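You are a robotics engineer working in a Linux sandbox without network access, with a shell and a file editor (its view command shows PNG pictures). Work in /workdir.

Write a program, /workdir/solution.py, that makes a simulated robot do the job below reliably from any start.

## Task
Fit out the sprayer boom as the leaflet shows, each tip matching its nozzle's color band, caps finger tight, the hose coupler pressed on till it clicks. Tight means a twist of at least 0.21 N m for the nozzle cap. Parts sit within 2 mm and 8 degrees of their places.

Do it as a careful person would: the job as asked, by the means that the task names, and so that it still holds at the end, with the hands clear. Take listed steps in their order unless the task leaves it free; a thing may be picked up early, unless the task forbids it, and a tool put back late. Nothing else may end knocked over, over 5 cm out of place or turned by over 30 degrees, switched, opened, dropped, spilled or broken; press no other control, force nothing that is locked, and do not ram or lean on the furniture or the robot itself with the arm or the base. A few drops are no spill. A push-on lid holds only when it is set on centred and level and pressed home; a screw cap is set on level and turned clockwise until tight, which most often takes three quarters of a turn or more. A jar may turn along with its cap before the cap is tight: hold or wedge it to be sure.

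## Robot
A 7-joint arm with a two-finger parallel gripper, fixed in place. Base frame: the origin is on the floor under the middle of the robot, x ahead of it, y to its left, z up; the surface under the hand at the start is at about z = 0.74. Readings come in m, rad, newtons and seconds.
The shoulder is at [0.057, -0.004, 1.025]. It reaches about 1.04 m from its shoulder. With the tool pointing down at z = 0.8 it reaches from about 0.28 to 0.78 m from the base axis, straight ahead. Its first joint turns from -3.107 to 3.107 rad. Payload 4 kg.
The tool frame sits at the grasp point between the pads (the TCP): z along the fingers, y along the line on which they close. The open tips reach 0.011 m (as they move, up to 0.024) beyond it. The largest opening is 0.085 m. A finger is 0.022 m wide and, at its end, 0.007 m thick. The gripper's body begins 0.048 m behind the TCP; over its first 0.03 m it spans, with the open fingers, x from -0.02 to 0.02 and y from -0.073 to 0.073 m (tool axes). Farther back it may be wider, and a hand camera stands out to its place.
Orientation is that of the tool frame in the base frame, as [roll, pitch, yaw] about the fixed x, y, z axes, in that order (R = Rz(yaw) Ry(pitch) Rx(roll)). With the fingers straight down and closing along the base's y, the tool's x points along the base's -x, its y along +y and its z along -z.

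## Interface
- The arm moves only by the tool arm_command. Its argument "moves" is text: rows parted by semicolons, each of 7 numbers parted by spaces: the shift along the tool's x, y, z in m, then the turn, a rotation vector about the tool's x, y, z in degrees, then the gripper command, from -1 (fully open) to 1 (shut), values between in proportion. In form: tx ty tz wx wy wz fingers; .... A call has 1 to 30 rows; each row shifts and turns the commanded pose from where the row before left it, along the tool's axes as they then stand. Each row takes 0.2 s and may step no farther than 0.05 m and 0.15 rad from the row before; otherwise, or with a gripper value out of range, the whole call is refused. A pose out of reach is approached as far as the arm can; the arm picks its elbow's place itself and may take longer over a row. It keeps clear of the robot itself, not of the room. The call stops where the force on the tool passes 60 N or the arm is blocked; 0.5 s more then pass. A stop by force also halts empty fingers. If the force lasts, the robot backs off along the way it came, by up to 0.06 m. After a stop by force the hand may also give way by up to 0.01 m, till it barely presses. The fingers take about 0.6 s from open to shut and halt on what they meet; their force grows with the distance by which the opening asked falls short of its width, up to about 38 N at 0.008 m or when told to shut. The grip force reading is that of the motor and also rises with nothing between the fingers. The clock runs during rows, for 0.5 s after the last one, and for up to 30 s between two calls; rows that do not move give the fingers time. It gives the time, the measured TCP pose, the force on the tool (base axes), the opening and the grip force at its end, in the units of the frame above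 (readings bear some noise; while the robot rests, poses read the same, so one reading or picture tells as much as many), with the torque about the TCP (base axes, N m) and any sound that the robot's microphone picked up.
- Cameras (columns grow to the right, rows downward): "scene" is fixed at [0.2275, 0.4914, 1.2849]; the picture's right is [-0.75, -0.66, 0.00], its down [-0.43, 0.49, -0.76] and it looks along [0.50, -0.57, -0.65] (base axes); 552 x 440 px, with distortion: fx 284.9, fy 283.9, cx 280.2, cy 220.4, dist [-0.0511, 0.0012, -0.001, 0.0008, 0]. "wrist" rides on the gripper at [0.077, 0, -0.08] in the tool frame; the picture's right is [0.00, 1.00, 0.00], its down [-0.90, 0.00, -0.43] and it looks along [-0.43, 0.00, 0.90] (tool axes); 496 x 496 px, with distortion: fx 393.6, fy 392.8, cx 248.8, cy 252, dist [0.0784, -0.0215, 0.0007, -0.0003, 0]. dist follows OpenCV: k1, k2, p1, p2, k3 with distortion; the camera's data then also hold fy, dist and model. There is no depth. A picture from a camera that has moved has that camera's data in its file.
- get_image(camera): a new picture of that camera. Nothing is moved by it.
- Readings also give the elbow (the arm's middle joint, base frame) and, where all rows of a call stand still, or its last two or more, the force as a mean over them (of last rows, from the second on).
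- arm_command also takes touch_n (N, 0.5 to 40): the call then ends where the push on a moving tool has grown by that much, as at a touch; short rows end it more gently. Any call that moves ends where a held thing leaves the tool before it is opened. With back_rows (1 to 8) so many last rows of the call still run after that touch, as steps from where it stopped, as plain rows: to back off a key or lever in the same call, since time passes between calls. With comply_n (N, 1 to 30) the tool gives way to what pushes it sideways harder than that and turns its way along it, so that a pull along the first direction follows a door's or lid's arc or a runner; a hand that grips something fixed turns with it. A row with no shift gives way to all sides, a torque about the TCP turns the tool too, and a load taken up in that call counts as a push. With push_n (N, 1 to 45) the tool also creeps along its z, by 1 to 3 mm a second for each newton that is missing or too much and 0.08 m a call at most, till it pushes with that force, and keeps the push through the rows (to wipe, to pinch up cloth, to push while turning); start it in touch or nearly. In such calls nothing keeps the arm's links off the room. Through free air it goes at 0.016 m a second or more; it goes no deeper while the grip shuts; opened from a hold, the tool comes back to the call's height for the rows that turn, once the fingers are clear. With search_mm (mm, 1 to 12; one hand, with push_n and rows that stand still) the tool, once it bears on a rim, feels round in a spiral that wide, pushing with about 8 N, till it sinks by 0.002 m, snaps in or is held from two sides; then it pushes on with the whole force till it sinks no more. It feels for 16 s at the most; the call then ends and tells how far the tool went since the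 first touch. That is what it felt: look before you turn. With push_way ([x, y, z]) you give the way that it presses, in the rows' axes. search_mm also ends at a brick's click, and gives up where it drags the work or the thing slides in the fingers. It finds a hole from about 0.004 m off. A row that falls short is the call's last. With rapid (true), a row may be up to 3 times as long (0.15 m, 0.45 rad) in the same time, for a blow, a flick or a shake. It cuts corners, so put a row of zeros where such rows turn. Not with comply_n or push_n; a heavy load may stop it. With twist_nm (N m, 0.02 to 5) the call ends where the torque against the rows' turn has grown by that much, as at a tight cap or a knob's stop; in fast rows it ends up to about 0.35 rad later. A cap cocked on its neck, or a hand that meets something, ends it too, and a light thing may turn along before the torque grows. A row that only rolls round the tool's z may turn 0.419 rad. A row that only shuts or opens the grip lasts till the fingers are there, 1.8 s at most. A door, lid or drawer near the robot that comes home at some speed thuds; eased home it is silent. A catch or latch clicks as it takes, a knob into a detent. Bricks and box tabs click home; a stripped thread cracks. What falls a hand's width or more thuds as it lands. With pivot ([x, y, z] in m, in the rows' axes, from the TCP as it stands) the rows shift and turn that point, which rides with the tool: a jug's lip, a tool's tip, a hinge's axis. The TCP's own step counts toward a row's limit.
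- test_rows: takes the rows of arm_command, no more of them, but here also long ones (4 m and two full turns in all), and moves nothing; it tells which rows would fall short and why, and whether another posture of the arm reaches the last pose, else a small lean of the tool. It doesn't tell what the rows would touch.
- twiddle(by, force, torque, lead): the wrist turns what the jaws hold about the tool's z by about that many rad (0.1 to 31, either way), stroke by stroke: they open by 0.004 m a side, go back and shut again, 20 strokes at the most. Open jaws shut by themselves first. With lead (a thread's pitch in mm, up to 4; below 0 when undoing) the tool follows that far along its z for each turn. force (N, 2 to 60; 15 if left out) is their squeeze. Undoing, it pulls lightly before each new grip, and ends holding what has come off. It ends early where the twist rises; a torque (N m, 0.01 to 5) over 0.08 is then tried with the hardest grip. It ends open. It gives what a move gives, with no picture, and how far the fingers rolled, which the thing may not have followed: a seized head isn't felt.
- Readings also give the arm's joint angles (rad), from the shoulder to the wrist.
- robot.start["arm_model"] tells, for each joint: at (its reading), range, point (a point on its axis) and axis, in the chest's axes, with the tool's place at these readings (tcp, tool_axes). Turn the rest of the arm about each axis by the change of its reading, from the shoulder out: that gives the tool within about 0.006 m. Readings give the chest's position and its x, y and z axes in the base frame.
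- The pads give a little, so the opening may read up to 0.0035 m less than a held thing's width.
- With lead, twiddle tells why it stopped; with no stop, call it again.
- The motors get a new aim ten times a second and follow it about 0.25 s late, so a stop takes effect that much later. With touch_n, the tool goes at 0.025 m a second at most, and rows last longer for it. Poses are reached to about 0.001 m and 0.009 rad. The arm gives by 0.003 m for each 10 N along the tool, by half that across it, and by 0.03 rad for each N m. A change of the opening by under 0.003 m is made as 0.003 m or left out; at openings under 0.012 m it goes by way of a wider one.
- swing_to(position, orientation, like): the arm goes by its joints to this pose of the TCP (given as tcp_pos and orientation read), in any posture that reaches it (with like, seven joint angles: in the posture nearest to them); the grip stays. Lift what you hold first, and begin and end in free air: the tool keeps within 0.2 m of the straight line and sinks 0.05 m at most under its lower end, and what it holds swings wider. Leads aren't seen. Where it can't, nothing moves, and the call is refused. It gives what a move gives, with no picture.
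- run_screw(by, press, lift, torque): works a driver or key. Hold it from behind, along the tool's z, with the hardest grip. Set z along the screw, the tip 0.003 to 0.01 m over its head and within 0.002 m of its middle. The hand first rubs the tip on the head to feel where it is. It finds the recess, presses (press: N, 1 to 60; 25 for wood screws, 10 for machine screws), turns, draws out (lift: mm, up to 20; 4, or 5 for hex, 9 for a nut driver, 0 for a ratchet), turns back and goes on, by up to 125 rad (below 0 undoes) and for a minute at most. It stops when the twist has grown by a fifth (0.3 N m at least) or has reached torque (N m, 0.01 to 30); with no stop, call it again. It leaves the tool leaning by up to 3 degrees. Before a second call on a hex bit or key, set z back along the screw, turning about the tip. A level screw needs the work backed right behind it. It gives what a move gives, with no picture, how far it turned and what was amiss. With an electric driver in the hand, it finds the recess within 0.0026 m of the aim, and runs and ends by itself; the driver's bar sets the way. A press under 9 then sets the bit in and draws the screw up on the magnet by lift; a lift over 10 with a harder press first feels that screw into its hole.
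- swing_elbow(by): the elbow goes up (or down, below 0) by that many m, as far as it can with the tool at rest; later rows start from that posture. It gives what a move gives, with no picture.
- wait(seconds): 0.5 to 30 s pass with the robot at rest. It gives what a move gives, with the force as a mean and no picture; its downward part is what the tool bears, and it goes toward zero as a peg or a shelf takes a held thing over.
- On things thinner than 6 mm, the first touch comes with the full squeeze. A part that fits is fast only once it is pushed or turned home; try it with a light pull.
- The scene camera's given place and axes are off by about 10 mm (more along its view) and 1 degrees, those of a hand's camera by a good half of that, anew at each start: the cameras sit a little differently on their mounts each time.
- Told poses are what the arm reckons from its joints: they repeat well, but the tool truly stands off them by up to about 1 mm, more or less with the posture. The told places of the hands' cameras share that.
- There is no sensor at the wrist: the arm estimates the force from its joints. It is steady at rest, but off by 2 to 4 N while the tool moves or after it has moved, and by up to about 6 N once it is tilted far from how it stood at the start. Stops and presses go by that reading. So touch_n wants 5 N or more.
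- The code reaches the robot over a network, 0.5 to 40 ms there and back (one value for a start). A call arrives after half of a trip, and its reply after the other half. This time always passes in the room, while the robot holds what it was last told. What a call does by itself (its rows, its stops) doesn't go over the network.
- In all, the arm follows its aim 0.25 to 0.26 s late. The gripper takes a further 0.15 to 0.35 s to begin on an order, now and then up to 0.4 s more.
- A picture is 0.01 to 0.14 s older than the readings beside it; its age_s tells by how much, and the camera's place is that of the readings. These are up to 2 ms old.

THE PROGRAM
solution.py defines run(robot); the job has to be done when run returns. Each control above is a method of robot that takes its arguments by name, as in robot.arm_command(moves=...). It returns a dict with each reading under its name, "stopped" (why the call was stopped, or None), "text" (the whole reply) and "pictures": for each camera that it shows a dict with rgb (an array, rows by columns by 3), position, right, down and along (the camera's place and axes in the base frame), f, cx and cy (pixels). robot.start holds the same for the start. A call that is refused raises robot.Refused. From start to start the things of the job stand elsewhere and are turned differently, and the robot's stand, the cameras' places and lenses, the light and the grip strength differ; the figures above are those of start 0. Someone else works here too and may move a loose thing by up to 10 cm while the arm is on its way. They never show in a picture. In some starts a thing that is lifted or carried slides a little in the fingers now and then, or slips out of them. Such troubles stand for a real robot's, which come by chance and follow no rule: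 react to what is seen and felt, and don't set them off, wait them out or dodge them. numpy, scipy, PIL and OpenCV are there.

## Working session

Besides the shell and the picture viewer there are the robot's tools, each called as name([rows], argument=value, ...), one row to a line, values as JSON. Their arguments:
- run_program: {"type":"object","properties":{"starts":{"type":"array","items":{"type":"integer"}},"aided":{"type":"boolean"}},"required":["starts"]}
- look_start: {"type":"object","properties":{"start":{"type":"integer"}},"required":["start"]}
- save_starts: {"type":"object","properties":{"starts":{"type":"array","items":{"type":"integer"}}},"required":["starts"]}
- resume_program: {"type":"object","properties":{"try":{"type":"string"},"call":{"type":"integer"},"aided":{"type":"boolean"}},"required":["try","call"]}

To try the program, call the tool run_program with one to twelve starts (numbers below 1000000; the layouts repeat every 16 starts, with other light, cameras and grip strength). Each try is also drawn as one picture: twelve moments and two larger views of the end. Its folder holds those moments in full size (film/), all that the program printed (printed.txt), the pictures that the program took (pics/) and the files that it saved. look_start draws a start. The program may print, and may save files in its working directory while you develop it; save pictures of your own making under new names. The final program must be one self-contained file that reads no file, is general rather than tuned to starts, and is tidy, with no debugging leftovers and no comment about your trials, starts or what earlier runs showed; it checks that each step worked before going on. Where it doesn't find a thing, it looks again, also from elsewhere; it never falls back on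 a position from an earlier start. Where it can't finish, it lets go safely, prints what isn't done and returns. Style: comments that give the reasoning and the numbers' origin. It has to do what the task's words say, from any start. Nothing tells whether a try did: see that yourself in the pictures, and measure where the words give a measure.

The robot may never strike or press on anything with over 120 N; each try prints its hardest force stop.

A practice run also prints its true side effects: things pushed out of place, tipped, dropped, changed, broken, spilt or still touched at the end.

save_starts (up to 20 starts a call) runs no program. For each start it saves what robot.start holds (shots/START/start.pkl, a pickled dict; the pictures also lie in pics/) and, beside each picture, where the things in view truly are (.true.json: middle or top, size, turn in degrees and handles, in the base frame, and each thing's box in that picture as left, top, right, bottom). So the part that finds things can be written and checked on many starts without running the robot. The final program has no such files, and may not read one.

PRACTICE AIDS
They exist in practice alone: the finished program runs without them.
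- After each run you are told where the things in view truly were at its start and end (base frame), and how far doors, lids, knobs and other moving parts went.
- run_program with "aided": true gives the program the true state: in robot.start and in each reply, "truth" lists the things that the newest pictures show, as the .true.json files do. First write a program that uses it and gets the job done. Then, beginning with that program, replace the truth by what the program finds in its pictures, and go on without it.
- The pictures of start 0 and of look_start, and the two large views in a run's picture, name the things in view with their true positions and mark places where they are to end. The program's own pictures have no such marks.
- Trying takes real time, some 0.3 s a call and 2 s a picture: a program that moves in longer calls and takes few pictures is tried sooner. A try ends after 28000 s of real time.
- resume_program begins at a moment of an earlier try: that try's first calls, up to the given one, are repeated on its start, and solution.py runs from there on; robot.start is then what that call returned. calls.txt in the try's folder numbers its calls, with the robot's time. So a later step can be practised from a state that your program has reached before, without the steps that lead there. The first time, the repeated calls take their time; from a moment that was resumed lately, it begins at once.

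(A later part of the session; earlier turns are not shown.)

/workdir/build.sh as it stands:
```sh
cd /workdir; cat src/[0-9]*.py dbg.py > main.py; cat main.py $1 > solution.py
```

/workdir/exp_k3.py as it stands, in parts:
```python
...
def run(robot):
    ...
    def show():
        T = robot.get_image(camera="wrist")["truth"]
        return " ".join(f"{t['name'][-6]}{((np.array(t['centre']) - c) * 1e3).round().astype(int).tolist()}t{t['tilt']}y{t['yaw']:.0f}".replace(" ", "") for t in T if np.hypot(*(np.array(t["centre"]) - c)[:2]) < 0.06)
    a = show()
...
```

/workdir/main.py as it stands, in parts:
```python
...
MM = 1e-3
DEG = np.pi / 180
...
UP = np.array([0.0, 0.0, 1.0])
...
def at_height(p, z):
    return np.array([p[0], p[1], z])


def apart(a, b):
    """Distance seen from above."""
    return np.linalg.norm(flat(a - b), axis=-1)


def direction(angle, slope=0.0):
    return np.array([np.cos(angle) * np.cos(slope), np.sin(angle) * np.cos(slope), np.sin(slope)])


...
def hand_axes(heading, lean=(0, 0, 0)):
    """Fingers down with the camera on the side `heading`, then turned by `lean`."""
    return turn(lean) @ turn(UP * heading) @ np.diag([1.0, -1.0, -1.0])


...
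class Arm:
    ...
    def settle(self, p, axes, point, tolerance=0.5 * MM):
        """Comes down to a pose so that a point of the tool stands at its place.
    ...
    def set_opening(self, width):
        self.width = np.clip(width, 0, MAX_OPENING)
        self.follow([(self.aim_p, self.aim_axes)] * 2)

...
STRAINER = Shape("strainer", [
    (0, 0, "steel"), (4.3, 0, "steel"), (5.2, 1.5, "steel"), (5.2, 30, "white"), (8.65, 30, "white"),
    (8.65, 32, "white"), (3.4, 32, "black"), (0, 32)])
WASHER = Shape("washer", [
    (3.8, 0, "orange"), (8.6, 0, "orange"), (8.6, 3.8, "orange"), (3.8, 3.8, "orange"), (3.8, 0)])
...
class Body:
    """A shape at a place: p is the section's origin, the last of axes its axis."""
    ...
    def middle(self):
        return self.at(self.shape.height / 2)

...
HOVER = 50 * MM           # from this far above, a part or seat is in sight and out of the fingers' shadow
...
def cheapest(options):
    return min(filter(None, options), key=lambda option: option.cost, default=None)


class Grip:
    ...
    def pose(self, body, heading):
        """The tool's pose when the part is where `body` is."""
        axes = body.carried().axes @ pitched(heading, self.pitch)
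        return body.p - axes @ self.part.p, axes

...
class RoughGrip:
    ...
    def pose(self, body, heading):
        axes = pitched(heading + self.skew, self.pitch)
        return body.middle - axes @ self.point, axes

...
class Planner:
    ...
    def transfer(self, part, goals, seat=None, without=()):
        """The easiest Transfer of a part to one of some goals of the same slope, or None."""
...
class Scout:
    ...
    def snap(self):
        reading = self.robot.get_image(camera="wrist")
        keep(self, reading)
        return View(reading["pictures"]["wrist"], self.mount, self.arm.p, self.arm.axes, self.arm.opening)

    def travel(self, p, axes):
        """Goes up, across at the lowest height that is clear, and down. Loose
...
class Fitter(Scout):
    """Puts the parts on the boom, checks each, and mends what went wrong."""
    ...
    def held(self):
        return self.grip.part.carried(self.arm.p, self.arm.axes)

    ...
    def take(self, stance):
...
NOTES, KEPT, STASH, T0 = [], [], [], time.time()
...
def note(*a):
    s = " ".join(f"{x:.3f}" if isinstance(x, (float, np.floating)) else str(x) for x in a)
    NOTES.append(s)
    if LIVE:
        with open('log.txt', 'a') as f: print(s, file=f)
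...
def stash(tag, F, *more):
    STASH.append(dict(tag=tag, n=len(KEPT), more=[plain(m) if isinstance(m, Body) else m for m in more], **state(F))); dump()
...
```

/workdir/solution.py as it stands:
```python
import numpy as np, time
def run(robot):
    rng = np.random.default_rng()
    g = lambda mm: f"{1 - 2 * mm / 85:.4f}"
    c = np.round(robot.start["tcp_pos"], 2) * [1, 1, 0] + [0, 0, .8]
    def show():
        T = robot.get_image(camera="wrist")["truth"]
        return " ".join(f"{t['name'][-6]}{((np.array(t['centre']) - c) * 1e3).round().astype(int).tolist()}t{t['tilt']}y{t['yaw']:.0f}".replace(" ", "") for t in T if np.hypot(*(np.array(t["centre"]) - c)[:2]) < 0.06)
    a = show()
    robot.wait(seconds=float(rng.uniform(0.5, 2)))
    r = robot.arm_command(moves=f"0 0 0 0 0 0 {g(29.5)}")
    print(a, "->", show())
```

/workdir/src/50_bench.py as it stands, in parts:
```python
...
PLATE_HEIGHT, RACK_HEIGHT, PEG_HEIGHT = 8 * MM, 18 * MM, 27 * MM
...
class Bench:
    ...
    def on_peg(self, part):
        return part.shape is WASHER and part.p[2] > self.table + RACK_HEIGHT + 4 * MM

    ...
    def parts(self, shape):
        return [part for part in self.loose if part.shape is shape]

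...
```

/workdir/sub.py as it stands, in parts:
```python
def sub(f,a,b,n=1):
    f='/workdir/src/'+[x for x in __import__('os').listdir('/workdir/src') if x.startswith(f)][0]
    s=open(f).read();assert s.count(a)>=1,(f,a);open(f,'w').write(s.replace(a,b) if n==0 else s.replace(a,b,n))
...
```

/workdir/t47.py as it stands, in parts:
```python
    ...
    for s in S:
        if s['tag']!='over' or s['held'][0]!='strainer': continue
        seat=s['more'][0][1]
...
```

```bash
cd /workdir && cp -r src src_old5 && cat sub.py && python - <<'EOF'
from sub import *
sub('src/50_bench.py','''        return part.shape is WASHER and part.p[2] > self.table + RACK_HEIGHT + 4 * MM''','''        return part.shape is WASHER and abs(part.p[2] - self.table - PEG_HEIGHT) < 5 * MM''')
EOF
cat > exp_w14.py <<'EOF'

RNG = np.random.default_rng()
_fetch = Fitter.fetch
def fetch(F, step):
    B = F.bench
    if step.shape is WASHER and SOFT and B.parts(WASHER) and WASHER not in F.lost and all(map(B.on_peg, B.parts(WASHER))):
        t = cheapest(F.planner.transfer(part, [Body(WASHER, B.inlet.p)], B.inlet) for part in B.parts(WASHER))
        F.take(t.take); F.travel(*t.give.pose(HOVER)); F.arm.settle(*t.give.pose(0.3 * MM), t.give.grip.point)
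        _let_go(F, t.give.opening); B.loose.append(t.give.body)
    return _fetch(F, step)
Fitter.fetch = fetch
_let_go = Fitter.let_go
def let_go(F, opening):
    g, arm = F.grip, F.arm
    if not (g and F.held.middle[2] > F.bench.table + 0.07 and min(apart(n.p, F.held.p) for n in F.bench.nozzles.values()) < 0.01): return _let_go(F, opening)
    if g.part.shape is STRAINER:
        if OFF: arm.settle(arm.p + OFF * MM * direction(RNG.uniform(0, 7)) + 0.3 * MM * UP, arm.aim_axes, g.point, 0.25 * MM)
        return _let_go(F, opening)
    seat = min(F.bench.nozzles.values(), key=lambda n: apart(n.p, F.held.p)); c = np.round(seat.p, 2) * [1, 1, 0] + [0, 0, .8]
    def look():
        F.snap(); T = [t for t in KEPT[-1]["truth"] or [] if apart(np.array(t["centre"]), c) < 0.03]
        return [next((t for t in T if n in t["name"]), None) for n in ("washer", "strainer")]
    pos = lambda t: t and str(((t["centre"] - c) / MM).round().astype(int).tolist()).replace(" ", "") + f"t{t['tilt']}"
    a = look(); stash("release", F, seat, F.held, np.zeros(3), "soft"); o = arm.opening
    arm.set_opening(o + GAP * MM); m = look(); o2 = arm.opening
    _let_go(F, opening)
    b = look()
    d = [int((y["yaw"] - x["yaw"] + 180) % 360 - 180) if x and y else None for x, y in zip(a, b)]
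    note("NOZ", f"p{g.pitch / DEG:.0f} o{o / MM:.1f}>{o2 / MM:.1f} s{pos(a[1]) and pos(a[1])[:-5]}]", pos(a[0]), m[0] and round((m[0]["centre"][2] - .8) / MM), pos(b[0]), str(d).replace(" ", ""))
Fitter.let_go = let_go
Fitter.undone = lambda F: [s for s in F.steps if s.part not in F.bench.fitted and s.shape in (STRAINER, WASHER) and s.tries < 3]
Fitter.check_seated = lambda F, step: None
Fitter.stand_back = lambda F: F.travel(at_height(F.arm.shoulder + 0.4 * direction(1.5), 1.1), hand_axes(1.5))
SOFT, OFF, GAP = 1, 0.7, 0.3
EOF
cat > nz2.sh <<'EOF'
for d in runs/$1*; do echo "${d##*start}: $(grep -E "^NOZ|^TROUBLE|^PRINT Giv" $d/log.txt | sed -E 's/^NOZ //; s/^TROUBLE (the )?/!/; s/a move ended early.*left the tool.*/left/' | cut -c1-80 | tr '\n' '|')"; done
EOF
sh build.sh exp_w14.py
```

```text
def sub(f,a,b,n=1):
    f='/workdir/src/'+[x for x in __import__('os').listdir('/workdir/src') if x.startswith(f)][0]
    s=open(f).read();assert s.count(a)>=1,(f,a);open(f,'w').write(s.replace(a,b) if n==0 else s.replace(a,b,n))
def between(f,a,b,new):
    f='/workdir/src/'+[x for x in __import__('os').listdir('/workdir/src') if x.startswith(f)][0]
    s=open(f).read();i=s.index(a);j=s.index(b,i) if b else len(s);open(f,'w').write(s[:i]+new+s[j:])Traceback (most recent call last):
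  File "<stdin>", line 2, in <module>
  File "/workdir/sub.py", line 2, in sub
    f='/workdir/src/'+[x for x in __import__('os').listdir('/workdir/src') if x.startswith(f)][0]
                      ~~~~~~~~~~~~~~~~~~~~~~~~~~~~~~~~~~~~~~~~~~~~~~~~~~~~~~~~~~~~~~~~~~~~~~~~^^^
IndexError: list index out of range
```

run_program(starts=[730,731,739,740], aided=true)

```text
start 730: the program ran to its end; ended at 430 s after 230 calls; force stops 0; side effects: none; picture: runs/073_start730/film.png
truly, at the start (base frame, m): nozzle strainer middle [0.671, 0.412, 0.756], turned 72.0 degrees; sealing washer middle [0.476, 0.251, 0.769], turned -85.0 degrees; red spray tip middle [0.356, -0.052, 0.748], turned 98.0 degrees; nozzle strainer middle [0.352, 0.254, 0.756], turned -26.0 degrees; yellow spray tip middle [0.487, 0.076, 0.748], turned 158.0 degrees; nozzle strainer middle [0.373, 0.194, 0.756], turned 74.0 degrees; blue spray tip middle [0.534, 0.339, 0.748], turned 167.0 degrees; nozzle cap middle [0.36, 0.06, 0.748], turned -177.0 degrees; nozzle cap middle [0.613, -0.147, 0.748], turned -142.0 degrees; nozzle cap middle [0.436, -0.164, 0.748], turned 144.0 degrees; hose coupler middle [0.488, -0.025, 0.755], turned 36.0 degrees; nozzle rack middle [0.474, 0.271, 0.756], turned -85.0 degrees
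truly, at the end (base frame, m): red spray tip middle [0.356, -0.052, 0.748], turned 98.0 degrees; yellow spray tip middle [0.487, 0.076, 0.748], turned 158.0 degrees; sealing washer middle [0.59, -0.04, 0.824], turned -139.0 degrees; nozzle cap middle [0.36, 0.06, 0.748], turned -177.0 degrees; nozzle cap middle [0.613, -0.147, 0.748], turned -142.0 degrees; nozzle cap middle [0.436, -0.164, 0.748], turned 144.0 degrees; hose coupler middle [0.488, -0.025, 0.755], turned 36.0 degrees

start 731: the program ran to its end; ended at 583 s after 293 calls; force stops 0; side effects: none; picture: runs/073_start731/film.png
truly, at the start (base frame, m): nozzle strainer middle [0.659, 0.45, 0.756], turned -179.0 degrees; sealing washer middle [0.631, 0.367, 0.769], turned -87.0 degrees; red spray tip middle [0.689, 0.294, 0.748], turned 14.0 degrees; nozzle strainer middle [0.5, 0.398, 0.756], turned -43.0 degrees; sealing washer middle [0.633, 0.327, 0.769], turned -87.0 degrees; yellow spray tip middle [0.554, -0.004, 0.748], turned 151.0 degrees; nozzle strainer middle [0.654, 0.139, 0.756], turned -46.0 degrees; sealing washer middle [0.635, 0.287, 0.769], turned -87.0 degrees; blue spray tip middle [0.535, 0.062, 0.748], turned 131.0 degrees; nozzle cap middle [0.671, -0.053, 0.748], turned -167.0 degrees; nozzle cap middle [0.527, 0.307, 0.748], turned 45.0 degrees; nozzle cap middle [0.511, 0.127, 0.748], turned 122.0 degrees; hose coupler middle [0.637, 0.196, 0.755], turned -95.0 degrees; nozzle rack middle [0.63, 0.387, 0.756], turned -87.0 degrees
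truly, at the end (base frame, m): yellow spray tip middle [0.554, -0.004, 0.748], turned 151.0 degrees; blue spray tip middle [0.535, 0.062, 0.748], turned 131.0 degrees; nozzle cap middle [0.671, -0.053, 0.748], turned -167.0 degrees; nozzle cap middle [0.527, 0.307, 0.748], turned 45.0 degrees; nozzle cap middle [0.511, 0.127, 0.748], turned 122.0 degrees; hose coupler middle [0.637, 0.196, 0.755], turned -95.0 degrees

start 739: the program ran to its end; ended at 432 s after 222 calls; force stops 0; side effects: none; picture: runs/073_start739/film.png
truly, at the start (base frame, m): nozzle strainer middle [0.719, 0.443, 0.756], turned 19.0 degrees; sealing washer middle [0.646, 0.339, 0.769], turned -96.0 degrees; red spray tip middle [0.634, 0.133, 0.748], turned -163.0 degrees; nozzle strainer middle [0.626, 0.2, 0.756], turned 107.0 degrees; sealing washer middle [0.642, 0.299, 0.769], turned -96.0 degrees; yellow spray tip middle [0.517, 0.254, 0.748], turned 151.0 degrees; nozzle strainer middle [0.543, 0.419, 0.756], turned 114.0 degrees; sealing washer middle [0.638, 0.259, 0.769], turned -96.0 degrees; blue spray tip middle [0.537, 0.012, 0.748], turned -98.0 degrees; nozzle cap middle [0.581, 0.066, 0.748], turned 178.0 degrees; nozzle cap middle [0.554, -0.097, 0.748], turned -163.0 degrees; nozzle cap middle [0.579, 0.13, 0.748], turned -128.0 degrees; hose coupler middle [0.65, -0.162, 0.755], turned 173.0 degrees
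truly, at the end (base frame, m): red spray tip middle [0.634, 0.133, 0.748], turned -163.0 degrees; blue spray tip middle [0.537, 0.012, 0.748], turned -98.0 degrees; nozzle cap middle [0.581, 0.066, 0.748], turned 178.0 degrees; nozzle cap middle [0.554, -0.097, 0.748], turned -163.0 degrees; nozzle cap middle [0.579, 0.13, 0.748], turned -128.0 degrees; hose coupler middle [0.65, -0.162, 0.755], turned 173.0 degrees

start 740: the program ran to its end; ended at 409 s after 215 calls; force stops 0; side effects: none; picture: runs/073_start740/film.png
truly, at the start (base frame, m): nozzle strainer middle [0.554, 0.267, 0.756], turned -104.0 degrees; sealing washer middle [0.642, 0.169, 0.769], turned -82.0 degrees; red spray tip middle [0.558, -0.131, 0.748], turned 177.0 degrees; nozzle strainer middle [0.536, 0.229, 0.756], turned 52.0 degrees; sealing washer middle [0.648, 0.129, 0.769], turned -82.0 degrees; yellow spray tip middle [0.552, 0.0, 0.748], turned -42.0 degrees; nozzle strainer middle [0.71, 0.013, 0.764], turned 9.0 degrees; sealing washer middle [0.654, 0.09, 0.769], turned -82.0 degrees; blue spray tip middle [0.501, -0.28, 0.748], turned 148.0 degrees; nozzle cap middle [0.567, -0.255, 0.748], turned 9.0 degrees; nozzle cap middle [0.601, -0.055, 0.748], turned 6.0 degrees; nozzle cap middle [0.661, -0.047, 0.748], turned 116.0 degrees; hose coupler middle [0.581, -0.195, 0.755], turned 155.0 degrees; nozzle rack middle [0.639, 0.188, 0.756], turned -82.0 degrees
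truly, at the end (base frame, m): red spray tip middle [0.558, -0.131, 0.748], turned 177.0 degrees; yellow spray tip middle [0.552, 0.0, 0.748], turned -42.0 degrees; blue spray tip middle [0.501, -0.28, 0.748], turned 148.0 degrees; nozzle cap middle [0.567, -0.255, 0.748], turned 9.0 degrees; nozzle cap middle [0.601, -0.055, 0.748], turned 6.0 degrees; nozzle cap middle [0.661, -0.047, 0.748], turned 116.0 degrees; hose coupler middle [0.581, -0.195, 0.755], turned 155.0 degrees
```

```bash
cd /workdir; bash nz2.sh 073
```

```text
730: p-0 o17.0>17.8 s[0,0] [0,0,32]t2 24 [0,1,24]t0 [-9,0]|p-0 o17.0>16.6 s[0,1] [0,1,32]t2 24 [0,0,24]t0 [-2,0]|p-0 o14.8>14.8 s[0,0] [0,1,31]t1 31 [0,0,24]t0 [0,0]|
731: p-20 o17.6>18.0 s[0,0] [0,0,34]t2 24 [0,0,24]t0 [2,0]|!strainer is not where it was seen|p-5 o17.2>17.6 s[0,1] [0,0,32]t2 24 [0,0,24]t0 [-2,0]|!washer is not between the pads|!no washer is to be seen|
739: p-15 o17.2>17.5 s[0,0] [0,0,33]t2 24 [0,0,24]t0 [-1,0]|p-5 o17.2>17.5 s[0,0] [0,0,32]t3 28 [-4,0,28]t38 [-21,-34]|p-5 o14.9>14.9 s[0,1] [0,0,31]t2 32 None [None,-5]|
740: p-10 o16.8>17.6 s[0,0] [0,0,32]t2 24 [0,0,24]t0 [0,0]|p-5 o17.2>17.2 s[-1,0] [0,1,32]t1 24 [0,1,24]t0 [0,0]|p-5 o14.8>14.8 s[0,0] [0,1,32]t1 32 [0,1,24]t0 [2,0]|
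```

```bash
cd /workdir && cp fallback_067.py solution.py && ls && wc -l src/* && cat src/10_base* src/20_arm*
```

```text
A.pkl
B.pkl
R.npy
__pycache__
ba.py
ba2.py
build.sh
cand_061.py
cand_062.py
cand_065.py
data.py
dbg.py
exp_cap.py
exp_drop.py
exp_k1.py
exp_k2.py
exp_k3.py
exp_log.py
exp_m1.py
exp_m2.py
exp_m3.py
exp_m4.py
exp_q.py
exp_r.py
exp_rel.py
exp_rows.py
exp_s.py
exp_survey.py
exp_unwind.py
exp_unwind2.py
exp_w.py
exp_w10.py
exp_w11.py
exp_w12.py
exp_w13.py
exp_w14.py
exp_w2.py
exp_w3.py
exp_w4.py
exp_w5.py
exp_w6.py
exp_w7.py
exp_w8.py
exp_w9.py
explore_lib.py
fallback_048.py
fallback_054.py
fallback_067.py
fcal.py
final.sh
geo.py
lg.sh
lying.pkl
main.py
mock.py
mock2.py
model.py
mont.py
nz.sh
nz2.sh
par.py
pics
pics.py
rows.pkl
runs
short.sh
shots
solution.py
src
src_old1
src_old2
src_old3
src_old4
src_old5
src_pin
start0
sub.py
t1.py
t10.py
t11.py
t12.py
t13.py
t14.py
t15.py
t16.py
t17.py
t18.py
t19.py
t2.py
t20.py
t21.py
t22.py
t23.py
t24.py
t25.py
t26.py
t27.py
t28.py
t29.py
t3.py
t30.py
t31.py
t32.py
t33.py
t34.py
t35.py
t36.py
t37.py
t38.py
t39.py
t4.py
t40.py
t41.py
t42.py
t43.py
t44.py
t45.py
t46.py
t47.py
t48.py
t49.py
t5.py
t6.py
t7.py
t8.py
t9.py
v
viz.py
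  105 src/10_base.py
  170 src/20_arm.py
  155 src/30_view.py
  141 src/35_solids.py
  128 src/37_fit.py
   33 src/40_calib.py
  320 src/50_bench.py
  266 src/60_plan.py
  186 src/65_scout.py
  393 src/70_job.py
 1897 total
"""Fits out the sprayer boom: a strainer, a washer, the matching tip and a cap
on each nozzle, then the hose coupler on the inlet.

The hand's camera surveys the bench, and models of the round parts are fitted to
its pictures. Each part is looked at again before it is taken and before it is
set on, and is checked on its seat: by sight, by the cap's twist or by the
coupler's click. A part that was moved or has slipped is sought and fitted anew.
"""

import collections
import contextlib
import functools
import itertools
import weakref

import cv2
import numpy as np
from scipy import ndimage
from scipy.optimize import least_squares
from scipy.spatial.transform import Rotation

MM = 1e-3
DEG = np.pi / 180
TURN = 2 * np.pi
UP = np.array([0.0, 0.0, 1.0])
TABLE_Z = 0.74            # as given; refined from the pictures of the boom
MAX_OPENING = 85 * MM


class Trouble(Exception):
    """A step that could not be done."""


# ---------------------------------------------------------------- geometry

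def unit(v):
    return v / np.maximum(np.linalg.norm(v, axis=-1, keepdims=True), 1e-12)


def flat(v):
    return np.asarray(v, float) * [1, 1, 0]


def at_height(p, z):
    return np.array([p[0], p[1], z])


def apart(a, b):
    """Distance seen from above."""
    return np.linalg.norm(flat(a - b), axis=-1)


def direction(angle, slope=0.0):
    return np.array([np.cos(angle) * np.cos(slope), np.sin(angle) * np.cos(slope), np.sin(slope)])


def bearing(v):
    return np.arctan2(v[1], v[0])


def wrap(angle, lowest=-np.pi):
    return (angle - lowest) % (2 * np.pi) + lowest


def ramp(value, zero, one):
    return np.clip((value - zero) / (one - zero), 0, 1)


def turn(rotvec):
    return cv2.Rodrigues(np.asarray(rotvec, float))[0]


def rotvec(matrix):
    return Rotation.from_matrix(matrix).as_rotvec()


def angle_between(a, b):
    return np.arctan2(np.linalg.norm(np.cross(a, b)), a @ b)


def swing(a, b):
    """The shortest turn (rotation vector) from direction a to direction b."""
    return unit(np.cross(a, b)) * angle_between(a, b)


def hand_axes(heading, lean=(0, 0, 0)):
    """Fingers down with the camera on the side `heading`, then turned by `lean`."""
    return turn(lean) @ turn(UP * heading) @ np.diag([1.0, -1.0, -1.0])


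def pitched(heading, pitch):
    """Hand axes turned about the closing line; a positive pitch lowers the camera."""
    return hand_axes(heading, pitch * direction(heading + np.pi / 2))


def heading_and_lean(axes):
    lean = swing(-UP, axes[:, 2])
    return bearing(turn(-lean) @ axes[:, 0]), lean


def fingertip_reach(opening):
    """How far the tips stand beyond the TCP. Each finger swings on a 57.5 mm
    link, which gives the stated 11 mm when open and 24 mm when shut."""
    return np.sqrt((57.5 * MM) ** 2 - (opening / 2 - 5.7 * MM) ** 2) - 33.1 * MM


# --------------------------------------------------------------------- arm

TOUCH = 8                 # N; the force reading wanders by up to 6 N in free air


class Arm:
    """Moves to absolute poses. Rows are steps from the commanded pose, which
    no reading tells, so it is kept here as aim_p and aim_axes."""

    # The last joint ends where the camera faces the robot, so headings are
    # counted from "camera outward" and never turned across that side.
    LOWEST_ROLL = -160 * DEG
    LEAST_STRETCH, MOST_STRETCH = 0.36, 0.975       # just inside the elbow's range

    def __init__(self, robot):
        self.robot = robot
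        model = robot.start["arm_model"]
        joints = np.array(model["point"])
        self.shoulder = np.array(robot.start["chest position"]) + at_height(joints[0], joints[1, 2])
        self.upper_arm = np.linalg.norm(joints[3] - joints[1])
        self.forearm = np.linalg.norm(joints[5] - joints[3])
        self.hand = np.linalg.norm(model["tcp"] - joints[5])
        self.width = MAX_OPENING      # the opening asked
        self.clicked = False
        self._note(robot.start)
        self.aim_here()

    def _note(self, reading):
        self.reading = reading
        self.p = np.array(reading["tcp_pos"])
        self.axes = Rotation.from_euler("xyz", reading["orientation"]).as_matrix()
        self.opening = reading["opening"]
        self.force = np.array(reading.get("mean force", reading["contact_force"]))
        self.clicked |= any(sound in (reading.get("heard") or "") for sound in ("snap", "click"))

    def aim_here(self):
        """Counts the next rows from the measured pose, as the robot does after a stop."""
        self.aim_p, self.aim_axes = self.p, self.axes

    def on_aim(self):
        """Whether the tool is where it was sent, to little over the stated 1 mm and 0.009 rad."""
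        return (np.linalg.norm(self.p - self.aim_p) < 1.5 * MM
                and np.linalg.norm(rotvec(self.axes.T @ self.aim_axes)) < 0.012)

    def azimuth(self, p):
        return bearing(p - self.shoulder)

    def roll(self, p, heading):
        return wrap(heading - self.azimuth(p), self.LOWEST_ROLL)

    def stretch(self, p, axes):
        """Shoulder-to-wrist distance as a share of the straight arm's."""
        wrist = p - self.hand * axes[:, 2]
        return np.linalg.norm(wrist - self.shoulder) / (self.upper_arm + self.forearm)

    def ease(self, p, axes):
        """How far a pose is from the arm's limits, with the elbow on top: under 0
        is too near, 1 is easy. The wrist bends by 117 degrees at most, and the
        joints beside it end at 175 degrees."""
        to_wrist = p - self.hand * axes[:, 2] - self.shoulder
        span = np.linalg.norm(to_wrist)
        side = unit(np.cross(UP, to_wrist))
        cosine = (self.forearm ** 2 + span ** 2 - self.upper_arm ** 2) / (2 * self.forearm * span)
        forearm = turn(side * np.arccos(np.clip(cosine, -1, 1))) @ to_wrist / span
        # Where the wrist is nearly straight, the elbow takes up a sideways lean.
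        hinge, bend = np.cross(forearm, axes[:, 2]) + 0.3 * side, angle_between(forearm, axes[:, 2]) / DEG
        roll = max(angle_between(hinge, -axes[:, 1]), abs(self.roll(p, heading_and_lean(axes)[0]))) / DEG
        stretch = self.stretch(p, axes)
        return min(1, (self.MOST_STRETCH - stretch) / 0.04, (stretch - self.LEAST_STRETCH) / 0.04, (112 - bend) / 10,
                   (75 - angle_between(hinge, side) / DEG) / 20, (155 - roll) / 20)

    def within_reach(self, p, axes):
        """The pose, leaning outward or inward as little as the arm's length asks."""
        about = np.cross(direction(self.azimuth(p)), UP)
        for _ in range(45):
            stretch = self.stretch(p, axes)
            if self.LEAST_STRETCH <= stretch <= self.MOST_STRETCH:
                break
            axes = turn(about * DEG * np.sign(stretch - self.LEAST_STRETCH)) @ axes
        return p, axes

    def follow(self, poses, **options):
        """Runs through the poses, in rows short enough to be taken. Returns
        whether all of them were run."""
        rows = []
        p, axes = self.aim_p, self.aim_axes
        for next_p, next_axes in poses:
            count = int(max(np.linalg.norm(next_p - p) / 0.048, np.linalg.norm(rotvec(axes.T @ next_axes)) / 0.145)) + 1
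            for left in range(count, 0, -1):
                # The robot takes shifts in whole tenths of a millimetre; the next row makes up the rest.
                shift = np.round(axes.T @ (next_p - p) / left, 4)
                spin = np.round(rotvec(axes.T @ next_axes) / left / DEG, 2)
                p, axes = p + axes @ shift, axes @ turn(spin * DEG)
                numbers = [*shift, *spin, 1 - 2 * self.width / MAX_OPENING]
                rows.append((" ".join(f"{number:.4f}" for number in numbers), p, axes))
        for first in range(0, len(rows), 30):
            batch = rows[first:first + 30]
            self._note(self.robot.arm_command(moves="; ".join(row[0] for row in batch), **options))
            _, self.aim_p, self.aim_axes = batch[-1]
            if self.reading["stopped"] or "out of reach" in self.reading["text"]:
                note("  STOP", self.reading["stopped"], self.reading["text"].split("]]")[-1].replace("\n", " ")[:150], self.p, self.force, self.reading["joint angles"])
                self.aim_here()
                return False
        return True

    def line(self, start, end, step=35 * MM, turn_step=0.12):
        """Poses along a straight line, turning the way that the wrist allows."""
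        (p0, axes0), (p1, axes1) = start, end
        heading0, lean0 = heading_and_lean(axes0)
        heading1, lean1 = heading_and_lean(axes1)
        spin = (self.roll(p1, heading1) - self.roll(p0, heading0)
                + wrap(self.azimuth(p1) - self.azimuth(p0)))
        count = int(max(np.linalg.norm(p1 - p0) / step,
                        (abs(spin) + np.linalg.norm(lean1 - lean0)) / turn_step)) + 1
        return [(p0 + s * (p1 - p0), hand_axes(heading0 + s * spin, lean0 + s * (lean1 - lean0)))
                for s in np.arange(1, count + 1) / count]

    def move(self, p, axes=None, step=35 * MM, **options):
        end = (p, self.aim_axes if axes is None else axes)
        poses = self.line((self.aim_p, self.aim_axes), end, step)
        # The extra row lets the arm come to rest before a picture is taken.
        return self.follow(poses + [end], **options)

    def feel_to(self, p, axes=None):
        """Moves gently, ending at a touch. Returns whether the way was free."""
        return self.move(p, axes, step=5 * MM, touch_n=TOUCH)

    def settle(self, p, axes, point, tolerance=0.5 * MM):
        """Comes down to a pose so that a point of the tool stands at its place.
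        Friction in the joints swallows small corrections and scatters each
        landing by 0.25 mm, so it lands anew, corrected by half the error, till
        one is near enough. Returns whether the way was free."""
        aim = p
        for count in range(25):
            lift = 0 if count else 4 * MM
            way = [(aim + height * UP, axes) for height in (4 * MM, 4 * MM, (4 * MM + lift) / 2, lift, lift)]
            if not self.follow(self.line((self.aim_p, self.aim_axes), way[0], 5 * MM) + way[1:], touch_n=TOUCH):
                return False
            error = p + lift * UP + axes @ point - self.p - self.axes @ point
            if count and np.linalg.norm(error / [tolerance, tolerance, 0.55 * MM]) < 1 + count / 12:
                break
            aim = aim + error * (0.5 if count else 1)
        note("   settle", count, error / MM)
        return True

    def set_opening(self, width):
        self.width = np.clip(width, 0, MAX_OPENING)
        self.follow([(self.aim_p, self.aim_axes)] * 2)

    def holds(self):
        """Empty jaws go on to the opening asked, which reads true to 0.5 mm, and rest there."""
        return self.opening > self.width + 0.6 * MM and self.reading["finger_force"] > 2

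    def bear(self, force):
        """Steps toward pressing straight down with a force. The arm gives by at
        least 0.15 mm for each newton, so the step never goes too far."""
        self.move(self.aim_p + (self.force - force * UP) * 0.15 * MM)

    def perch(self, azimuth):
        """A place in free air, higher than all that stands on the bench."""
        return at_height(self.shoulder + 0.4 * direction(azimuth), 1.08)

    def elbow_up(self, azimuth):
        """Swings to a plumb pose at the perch, in the posture with the elbow on top."""
        self._note(self.robot.swing_to(
            position=self.perch(azimuth).tolist(),
            orientation=Rotation.from_matrix(hand_axes(azimuth)).as_euler("xyz").tolist(),
            like=[float(azimuth), 0.3, 0.0, 1.5, 0.0, 1.3, 0.0]))
        self.aim_here()
```

```bash
cd /workdir && cat src/70_job*
```

```text
# --------------------------------------------------------------------- job

# Heights of a part's foot over the rim of its nozzle or the top of the inlet:
# where it is centred, still clear of the seat; where it is set on; where it is
# home. Cap and coupler are then pushed on lightly; a washer is left to drop in.
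Heights = collections.namedtuple("Heights", "clear set_on home push")
HEIGHTS = {shape: Heights(*np.array(heights) * MM) for shape, heights in {
    STRAINER: (-24.5, -27, -38, 0.3), WASHER: (0.6, 0, -6, 0), CAP: (2, -8, -12.3, 3), COUPLER: (3, -17, -19, 3),
    **{tip: (0.5, -2.2, -2.2, 0.3) for tip in TIPS.values()}}.items()}
THREAD = 3.2 * TURN       # from setting a cap on till it is tight
THREAD_PITCH = 1.5 * MM
STALL = 18 * DEG          # the hand runs on by up to this much before a stop takes effect
TIGHT = 0.4               # N m: the 0.21 asked, with room for the error of the reading
PRESS = 54                # N: over the 45 that a push fit may take, under the arm's stop at 60
WEAK_FIT = 0.36           # half hidden or in shade, a part at its place still fits with 0.45 or more
LEAST_STEP = 3.2 * MM     # the fingers may leave out a change of under 3 mm
MOST_TRIES = 10


class Step:
    """A part to be put on a seat."""

    def __init__(self, shape, seat):
        self.shape, self.seat, self.heights = shape, seat, HEIGHTS[shape]
        self.part = Body(shape, seat.at(self.heights.home))
        self.stance = None    # set while a part may be on the seat
        self.turned = 0.0     # how far a cap has been screwed on
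        self.tries = 0

    def __str__(self):
        return f"the {self.shape.name} on the {self.seat.shape.name}"


class Fitter(Scout):
    """Puts the parts on the boom, checks each, and mends what went wrong."""

    def __init__(self, robot):
        super().__init__(robot)
        self.planner = None
        self.steps = []
        self.lost = {}        # for a shape, where a part of it was last known to be

    # ---- taking and letting go

    @property
    def held(self):
        return self.grip.part.carried(self.arm.p, self.arm.axes)

    @property
    def squashed(self):
        return self.grip and self.grip.part.shape is WASHER and self.arm.opening < self.grip.width - 2 * MM

    def relocate(self, body, view, span, others):
        """Shifts a body level to where one picture shows it. Returns whether it shows."""
        def likeness(trial):
            edges = fit([trial], [view], [2, 2, 0, 0, 0, 5 * body.lying], others=others)
            # Under the hand a lying strainer mirrors only wood, so its outline has to do.
            return edges * max(painted(trial, [view], others), 0.8 * (body.shape is STRAINER and body.lying))

        trials = [body.carried(), body.carried()]
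        seek(trials[1], [view], span, others=others)
        quality, trial = max(((likeness(trial), trial) for trial in trials), key=lambda entry: entry[0])
        note("  relocate", len(KEPT) - 1, body.shape.name, quality, (trial.p - body.p) / MM)
        # Less proof is needed that it has stayed than that it has moved.
        shows = quality > (WEAK_FIT if apart(trial.p, body.p) < MM else GOOD_FIT)
        if shows:
            body.p, body.axes = trial.p, trial.axes
        return shows

    def take(self, stance):
        arm, bench, grip, part = self.arm, self.bench, stance.grip, stance.body
        arm.width = stance.opening
        self.travel(*stance.pose(HOVER))
        if not self.relocate(part, self.snap(), 6 * MM, bench.near(part.p, [part])):
            self.planner.failed.append(stance.pose())
            self.miss(part, "is not where it was seen")
        if not arm.settle(*stance.pose(), grip.point, 0.4 * MM):
            self.planner.failed.append(stance.pose())
            raise Trouble(f"the fingers met something on the way to the {part.shape.name}")
        if stance.lift:       # to get round a thin part, the pads have to rest on the top
            arm.move(arm.aim_p - (stance.lift + 0.5 * MM) * UP)
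        inside = part.carried(-arm.axes.T @ arm.p, arm.axes.T)
        # About 20 N hold a light part; what is turned or pressed needs the full 38 N.
        # The pads give a little, and a washer that no peg backs squashes by 5 mm.
        soft = part.shape is WASHER and not bench.on_peg(part)
        arm.set_opening(grip.least_width - (9 if soft or part.shape in (CAP, COUPLER) else 4) * MM)
        note("  opening", arm.opening / MM, arm.reading["finger_force"], inside.p / MM - grip.part.p / MM)
        if not (arm.holds() and grip.least_width - (7 if soft else 3.5) * MM < arm.opening < grip.width + 1.5 * MM):
            arm.set_opening(stance.opening)
            self.planner.failed.append(stance.pose())
            self.miss(part, "is not between the pads")
        if soft and stance.lift:      # it lies level with the fingertips, wherever the top truly is
            up = arm.axes[2]
            inside.p += ((hand_points(grip.width) @ up).min() - inside.p @ up + part.p[2] - part.bottom) * up
        grip.shut_on(inside)
        self.grip = grip
        bench.loose.remove(part)
        if not self.rise():
            raise Trouble(f"the {part.shape.name} did not come up")

    def miss(self, part, why):
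        self.bench.loose = [other for other in self.bench.loose if other is not part]
        self.lost[part.shape] = part.middle
        raise Trouble(f"the {part.shape.name} {why}")

    def rise(self):
        arm = self.arm
        return arm.move(*arm.within_reach(arm.aim_p + HOVER * UP, arm.aim_axes), step=12 * MM)

    def let_go(self, opening):
        """Opens at once, so that the part leaves both pads together. A squashed
        washer springs back slowly, so there the fingers ease off step by step."""
        steps = np.arange(self.arm.width, self.grip.width, LEAST_STEP) + LEAST_STEP if self.squashed else []
        for width in [*steps, opening]:
            self.arm.set_opening(width)
        self.grip = None
        self.rise()

    def set_aside(self, transfer):
        take, give = transfer.take, transfer.give
        note(" detour", take.grip.pitch / DEG, take.grip.point[0], take.cost, give.cost, give.body.p, give.body.axis)
        self.take(take)
        self.travel(*give.pose(HOVER))
        self.arm.feel_to(*give.pose())
        self.let_go(give.opening)
        if give.body.lying:   # it may have rolled or tipped over
            self.search(give.body.shape, give.body.middle)
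        else:
            self.bench.loose.append(give.body)

    def put_down(self):
        """Puts the held part on a free spot, by feel, since its place in the fingers is in doubt."""
        arm, stance = self.arm, self.planner.put_away(self.grip)
        with contextlib.suppress(Trouble):
            if stance:
                self.travel(*stance.pose(HOVER))
        if arm.holds():
            arm.feel_to(at_height(arm.aim_p, self.bench.table))

    def free_hand(self, step):
        """After a mishap: puts down what is held, or notes where it fell."""
        arm = self.arm
        if self.grip:
            if arm.holds():
                self.put_down()
            self.lost[step.shape] = self.held.middle
            if apart(self.held.middle, step.seat.p) > 0.04:
                step.stance = None
        self.let_go(arm.opening + 10 * MM if self.grip else arm.width)

    # ---- fitting

    def fetch(self, step):
        """Takes a part for a step, and returns the stance in which it is to be set on."""
        bench, shape, seat = self.bench, step.shape, step.seat
        if shape in self.lost or not bench.parts(shape):
            self.search(shape, self.lost.pop(shape, seat.p))
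        goal = Body(shape, seat.at(step.heights.set_on))
        for detours in itertools.count():
            parts = [part for part in bench.parts(shape) if not bench.on_peg(part)] or bench.parts(shape)
            if not parts:
                step.tries += MOST_TRIES // 3       # a few searches of the whole bench are enough
                raise Trouble(f"no {shape.name} is to be seen")
            transfer = cheapest(self.planner.direct(part, goal, seat) for part in parts)
            cramped = transfer.take.cost if transfer else np.inf
            # A part that is upside down takes two quarter turns, and one more move if it is cramped.
            detour = cramped > 3 and detours < 3 and cheapest(self.planner.detour(part, goal, seat) for part in parts)
            if detour and detour.take.cost < cramped - 2:
                self.set_aside(detour)
            elif transfer:
                note(f"{step}", "cost", transfer.cost, "pitch", round(transfer.take.grip.pitch / DEG), "off", transfer.take.grip.point[0], transfer.take.body.p, transfer.take.cost, transfer.give.cost, "lift", transfer.give.lift / MM, "slope", round(np.arcsin(min(1, transfer.give.body.axis[2])) / DEG))
                self.take(transfer.take)
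                return transfer.give
            else:
                self.miss(parts[0], "lies where it cannot be taken")

    def set_on(self, step):
        """Carries the held part over its seat, checks both from there, centres
        the part and lowers it by feel."""
        arm, stance, seat = self.arm, step.stance, step.seat
        self.travel(*stance.pose(HOVER))
        view, part, seen = self.snap(), self.held, seat.carried()
        stash("over", self, seat)
        part.shape = SHADED.get(part.shape, part.shape)
        if self.squashed:
            part.squash(arm.axes[:, 1], arm.opening / (2 * WASHER.radius))
        quality = fit([part], [view], [1, 1, 0, 0, 0, 0], frame=arm.axes)
        slide = (part.p - self.held.p) @ arm.axes
        note("  held", quality, slide / MM)
        if quality < WEAK_FIT or np.linalg.norm(slide) > 1.5 * MM:
            # If a part never looks right against this background, feeling has to do.
            if step.tries <= MOST_TRIES // 2:
                raise Trouble(f"the {step.shape.name} has slid in the fingers")
        elif self.squashed:   # its depth in the fingers is known, so one picture tells its place
            self.grip.part.p[0] += slide[0]
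        self.relocate(seen, view, 0, [part, *self.bench.fitted_on(seat)])
        if apart(seen.p, seat.p) < 1.5 * MM:      # this picture and the survey are about equally good
            stance.body.p = at_height((seen.p + seat.p) / 2, stance.body.p[2])
        way, washer = step.heights.clear - step.heights.set_on, step.shape is WASHER
        # A washer has no taper to lead it in, and under 1 mm of play.
        centred = arm.settle(*stance.pose(way), self.grip.point, (0.1 if washer else 0.25) * MM)
        if centred and not washer:
            arm.move(arm.aim_p - (way + step.heights.push) * UP, step=way / 5, touch_n=12)
        note("  set", centred, (self.held.p - stance.body.p - stance.lift * UP) / MM, arm.force)
        if not (centred and arm.holds() and self.held.p[2] < stance.body.p[2] + stance.lift + 4 * MM):
            if step.shape is CAP:
                self.bench.fitted.remove(self.bench.fitted_on(seat)[-1])        # the tip is checked anew
            raise Trouble(f"the {step.shape.name} did not go onto its seat")

    def sits(self, step, views):
        """Whether the pictures show the part level and at home."""
        part = step.part.carried()
        quality = fit([part], views, [1, 1, 0, 0, 0, 0], others=[step.seat, *self.bench.fitted_on(step.seat)])
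        note("  sits", len(KEPT) - 1, len(views), quality, (part.p - step.part.p) / MM)
        stash("seated", self, step.seat, step.part)
        return quality > GOOD_FIT and apart(part.p, step.part.p) < 1.5 * MM

    def nudge(self, step):
        """Closes the fingers to a part's width over its seat, along two lines
        that cross. A part that has caught on the rim then drops in."""
        arm, grip = self.arm, step.stance.grip
        stances = [step.stance, *filter(None, self.planner.stances(grip, step.stance.body, True, step.seat))]
        for stance in min(itertools.product(stances, stances), key=lambda pair: (
                pair[0].cost + pair[1].cost - 10 * abs(np.sin(pair[0].heading - pair[1].heading)))):
            self.straddle(stance)
            arm.set_opening(grip.width + 2 * MM)
            self.let_go(grip.width + 12 * MM)

    def straddle(self, stance):
        """Sets the fingers, wide apart, just over a seat."""
        self.arm.width = stance.grip.width + 25 * MM
        self.travel(*stance.pose(HOVER))
        self.arm.settle(*stance.pose(0.8 * MM), stance.grip.point)

    def clear_seat(self, step):
        """Shuts the fingers over a seat and takes off what stands askew there.
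        Returns whether they met a part that a light pull does not move."""
        arm, stance = self.arm, step.stance
        self.straddle(stance)
        # For cap and coupler the pads are beside the seat, which they must not grip.
        arm.set_opening(stance.grip.width - 5 * MM if step.shape in (CAP, COUPLER) else 0)
        note("  fish", arm.opening / MM)
        met = arm.holds()
        if met and arm.move(arm.aim_p + 10 * MM * UP, step=2 * MM, touch_n=12):
            self.grip, step.stance = stance.grip, None
            raise Trouble(f"the {step.shape.name} stood askew")
        self.let_go(stance.opening)
        return met

    def start_over(self, step):
        step.stance = None
        self.miss(step.part, "is not on its seat")

    def look_at_seat(self, step):
        return self.look_round(step.seat.p, 0.17, -10 * DEG)

    def check_seated(self, step):
        """For a strainer, washer or tip, which drop home by their weight."""
        self.travel(*step.stance.pose(HOVER))
        if self.sits(step, [self.snap()]) or self.sits(step, self.look_at_seat(step)):
            return
        self.nudge(step)
        note("TROUBLE nudged")
        if self.sits(step, self.look_at_seat(step)):
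            return
        self.clear_seat(step)
        # Nothing stands over the rim now: a part that shows in the bore is in.
        if painted(step.part, self.look_at_seat(step), [step.seat]) < 0.7:
            self.start_over(step)

    def twist(self, step, run):
        """Turns the cap along a run of stances, and goes back with open fingers.
        Returns the angle turned, or None if the fingers found no cap."""
        arm, first = self.arm, run[0]
        cap, opening = first.body, arm.width
        if not arm.on_aim():      # shutting off centre on a fixed thing would wrench it
            arm.aim_here()
            if not arm.settle(*first.pose(), first.grip.point):
                raise Trouble("the fingers met something beside the cap")
        start = arm.roll(cap.p, heading_and_lean(arm.axes)[0])
        arm.set_opening(first.grip.width - 12 * MM)
        if arm.reading["stopped"] or abs(arm.opening - first.grip.width) > 3.5 * MM:
            note("  no cap", arm.opening / MM)
            arm.set_opening(opening)
            return None
        # The hand bears down by 1 mm, about 3 N, and follows the thread.
        arm.follow([stance.pose((stance.heading - first.heading) / TURN * THREAD_PITCH - MM) for stance in run],
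                   twist_nm=TIGHT)
        angle = start - arm.roll(cap.p, heading_and_lean(arm.axes)[0])
        arm.set_opening(opening)
        step.turned += angle
        note("  turns", step.turned / TURN, round(angle / DEG))
        cap.p = step.seat.at(max(step.heights.home, step.heights.set_on - step.turned / TURN * THREAD_PITCH))
        arm.follow([stance.pose() for stance in run[int(abs(angle) / HEADING_STEP)::-1] + [first]])
        return angle

    def tighten(self, step):
        """Screws the cap down. Noise in the torque reading now and then stops a
        free stroke, so only three strokes in a row that stall at once count."""
        arm = self.arm
        run = self.planner.stroke(step.stance.body, step.seat)
        note("  stroke", run[0].grip.pitch / DEG, len(run))
        arm.width = min(stance.opening for stance in run)
        self.travel(*run[0].pose(HOVER))
        found, stalls = arm.settle(*run[0].pose(), run[0].grip.point), 0
        while found and stalls < 3 and step.turned < THREAD + TURN:
            angle = self.twist(step, run)
            found = angle is not None
            stalls = stalls + 1 if found and angle < STALL else 0
        if stalls == 3 and step.turned > THREAD - TURN:
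            self.rise()
            return
        if stalls == 3:       # tight a whole turn early, the cap is cocked and is backed off
            arm.follow([stance.pose() for stance in run + run[-1:]])
            for _ in range(int((step.turned + TURN / 3) / HEADING_STEP / (len(run) - 1)) + 1):
                self.twist(step, run[::-1])
        self.rise()
        # A cap that is fast a whole turn past the thread's end has let the pads
        # slip, which takes twice the twist asked.
        if not (self.clear_seat(step) and step.turned >= THREAD + TURN):
            self.start_over(step)

    def press_home(self, step):
        """Presses the coupler straight down till it clicks."""
        arm = self.arm
        if not self.grip:
            if self.clear_seat(step) and arm.clicked:
                return
            self.start_over(step)
        for _ in range(16):
            if not arm.clicked:
                arm.bear(PRESS)
                note("  press", (self.held.p - step.part.p) / MM, arm.force, arm.reading.get("heard"))
        for _ in range(8):
            arm.bear(0)
        note("  eased", (self.held.p - step.part.p) / MM, arm.force, arm.reading.get("heard"))
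        if not arm.clicked:
            raise Trouble("the coupler did not click")
        self.let_go(step.stance.opening)

    def do(self, step):
        if not step.stance:
            step.stance, step.turned = self.fetch(step), 0.0
            self.arm.clicked = False
            self.set_on(step)
            if step.shape is not COUPLER:
                self.let_go(step.stance.opening)
        {CAP: self.tighten, COUPLER: self.press_home}.get(step.shape, self.check_seated)(step)
        self.lost.pop(step.shape, None)
        self.bench.fitted.append(step.part)

    def undone(self):
        return [step for step in self.steps if step.part not in self.bench.fitted]

    def fit_out(self):
        self.survey()
        self.planner = Planner(self.arm, self.bench, self.mount)
        # The leaflet's order: the red nozzle, then the other two together, then the coupler.
        self.steps = [Step(shape or TIPS[colour], self.bench.nozzles[colour])
                      for colours in (["red"], ["blue", "yellow"])
                      for shape in (STRAINER, WASHER, None, CAP) for colour in colours]
        self.steps.append(Step(COUPLER, self.bench.inlet))
        while self.undone():
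            step = self.undone()[0]
            step.tries += 1
            self.unwind()
            try:
                self.do(step)
            except Trouble as trouble:
                note("TROUBLE", trouble)
                self.free_hand(step)
                if step.tries >= MOST_TRIES:
                    raise
                print(f"Trying again, since {trouble}.")

    def stand_back(self):
        """Takes the hand well clear of the work."""
        self.rise()
        with contextlib.suppress(Trouble):
            if self.planner:
                self.look(self.bench.at(0, 0, RIM_HEIGHT), 0.36, bearing(self.bench.outward), -35 * DEG)


def run(robot):
    fitter = Fitter(robot)
    try:
        fitter.fit_out()
        print("The boom is fitted out.")
    except (Trouble, robot.Refused) as trouble:
        print(f"Giving up, since {trouble}. Not done: {', '.join(map(str, fitter.undone())) or 'the whole job'}.")
    fitter.stand_back()
```

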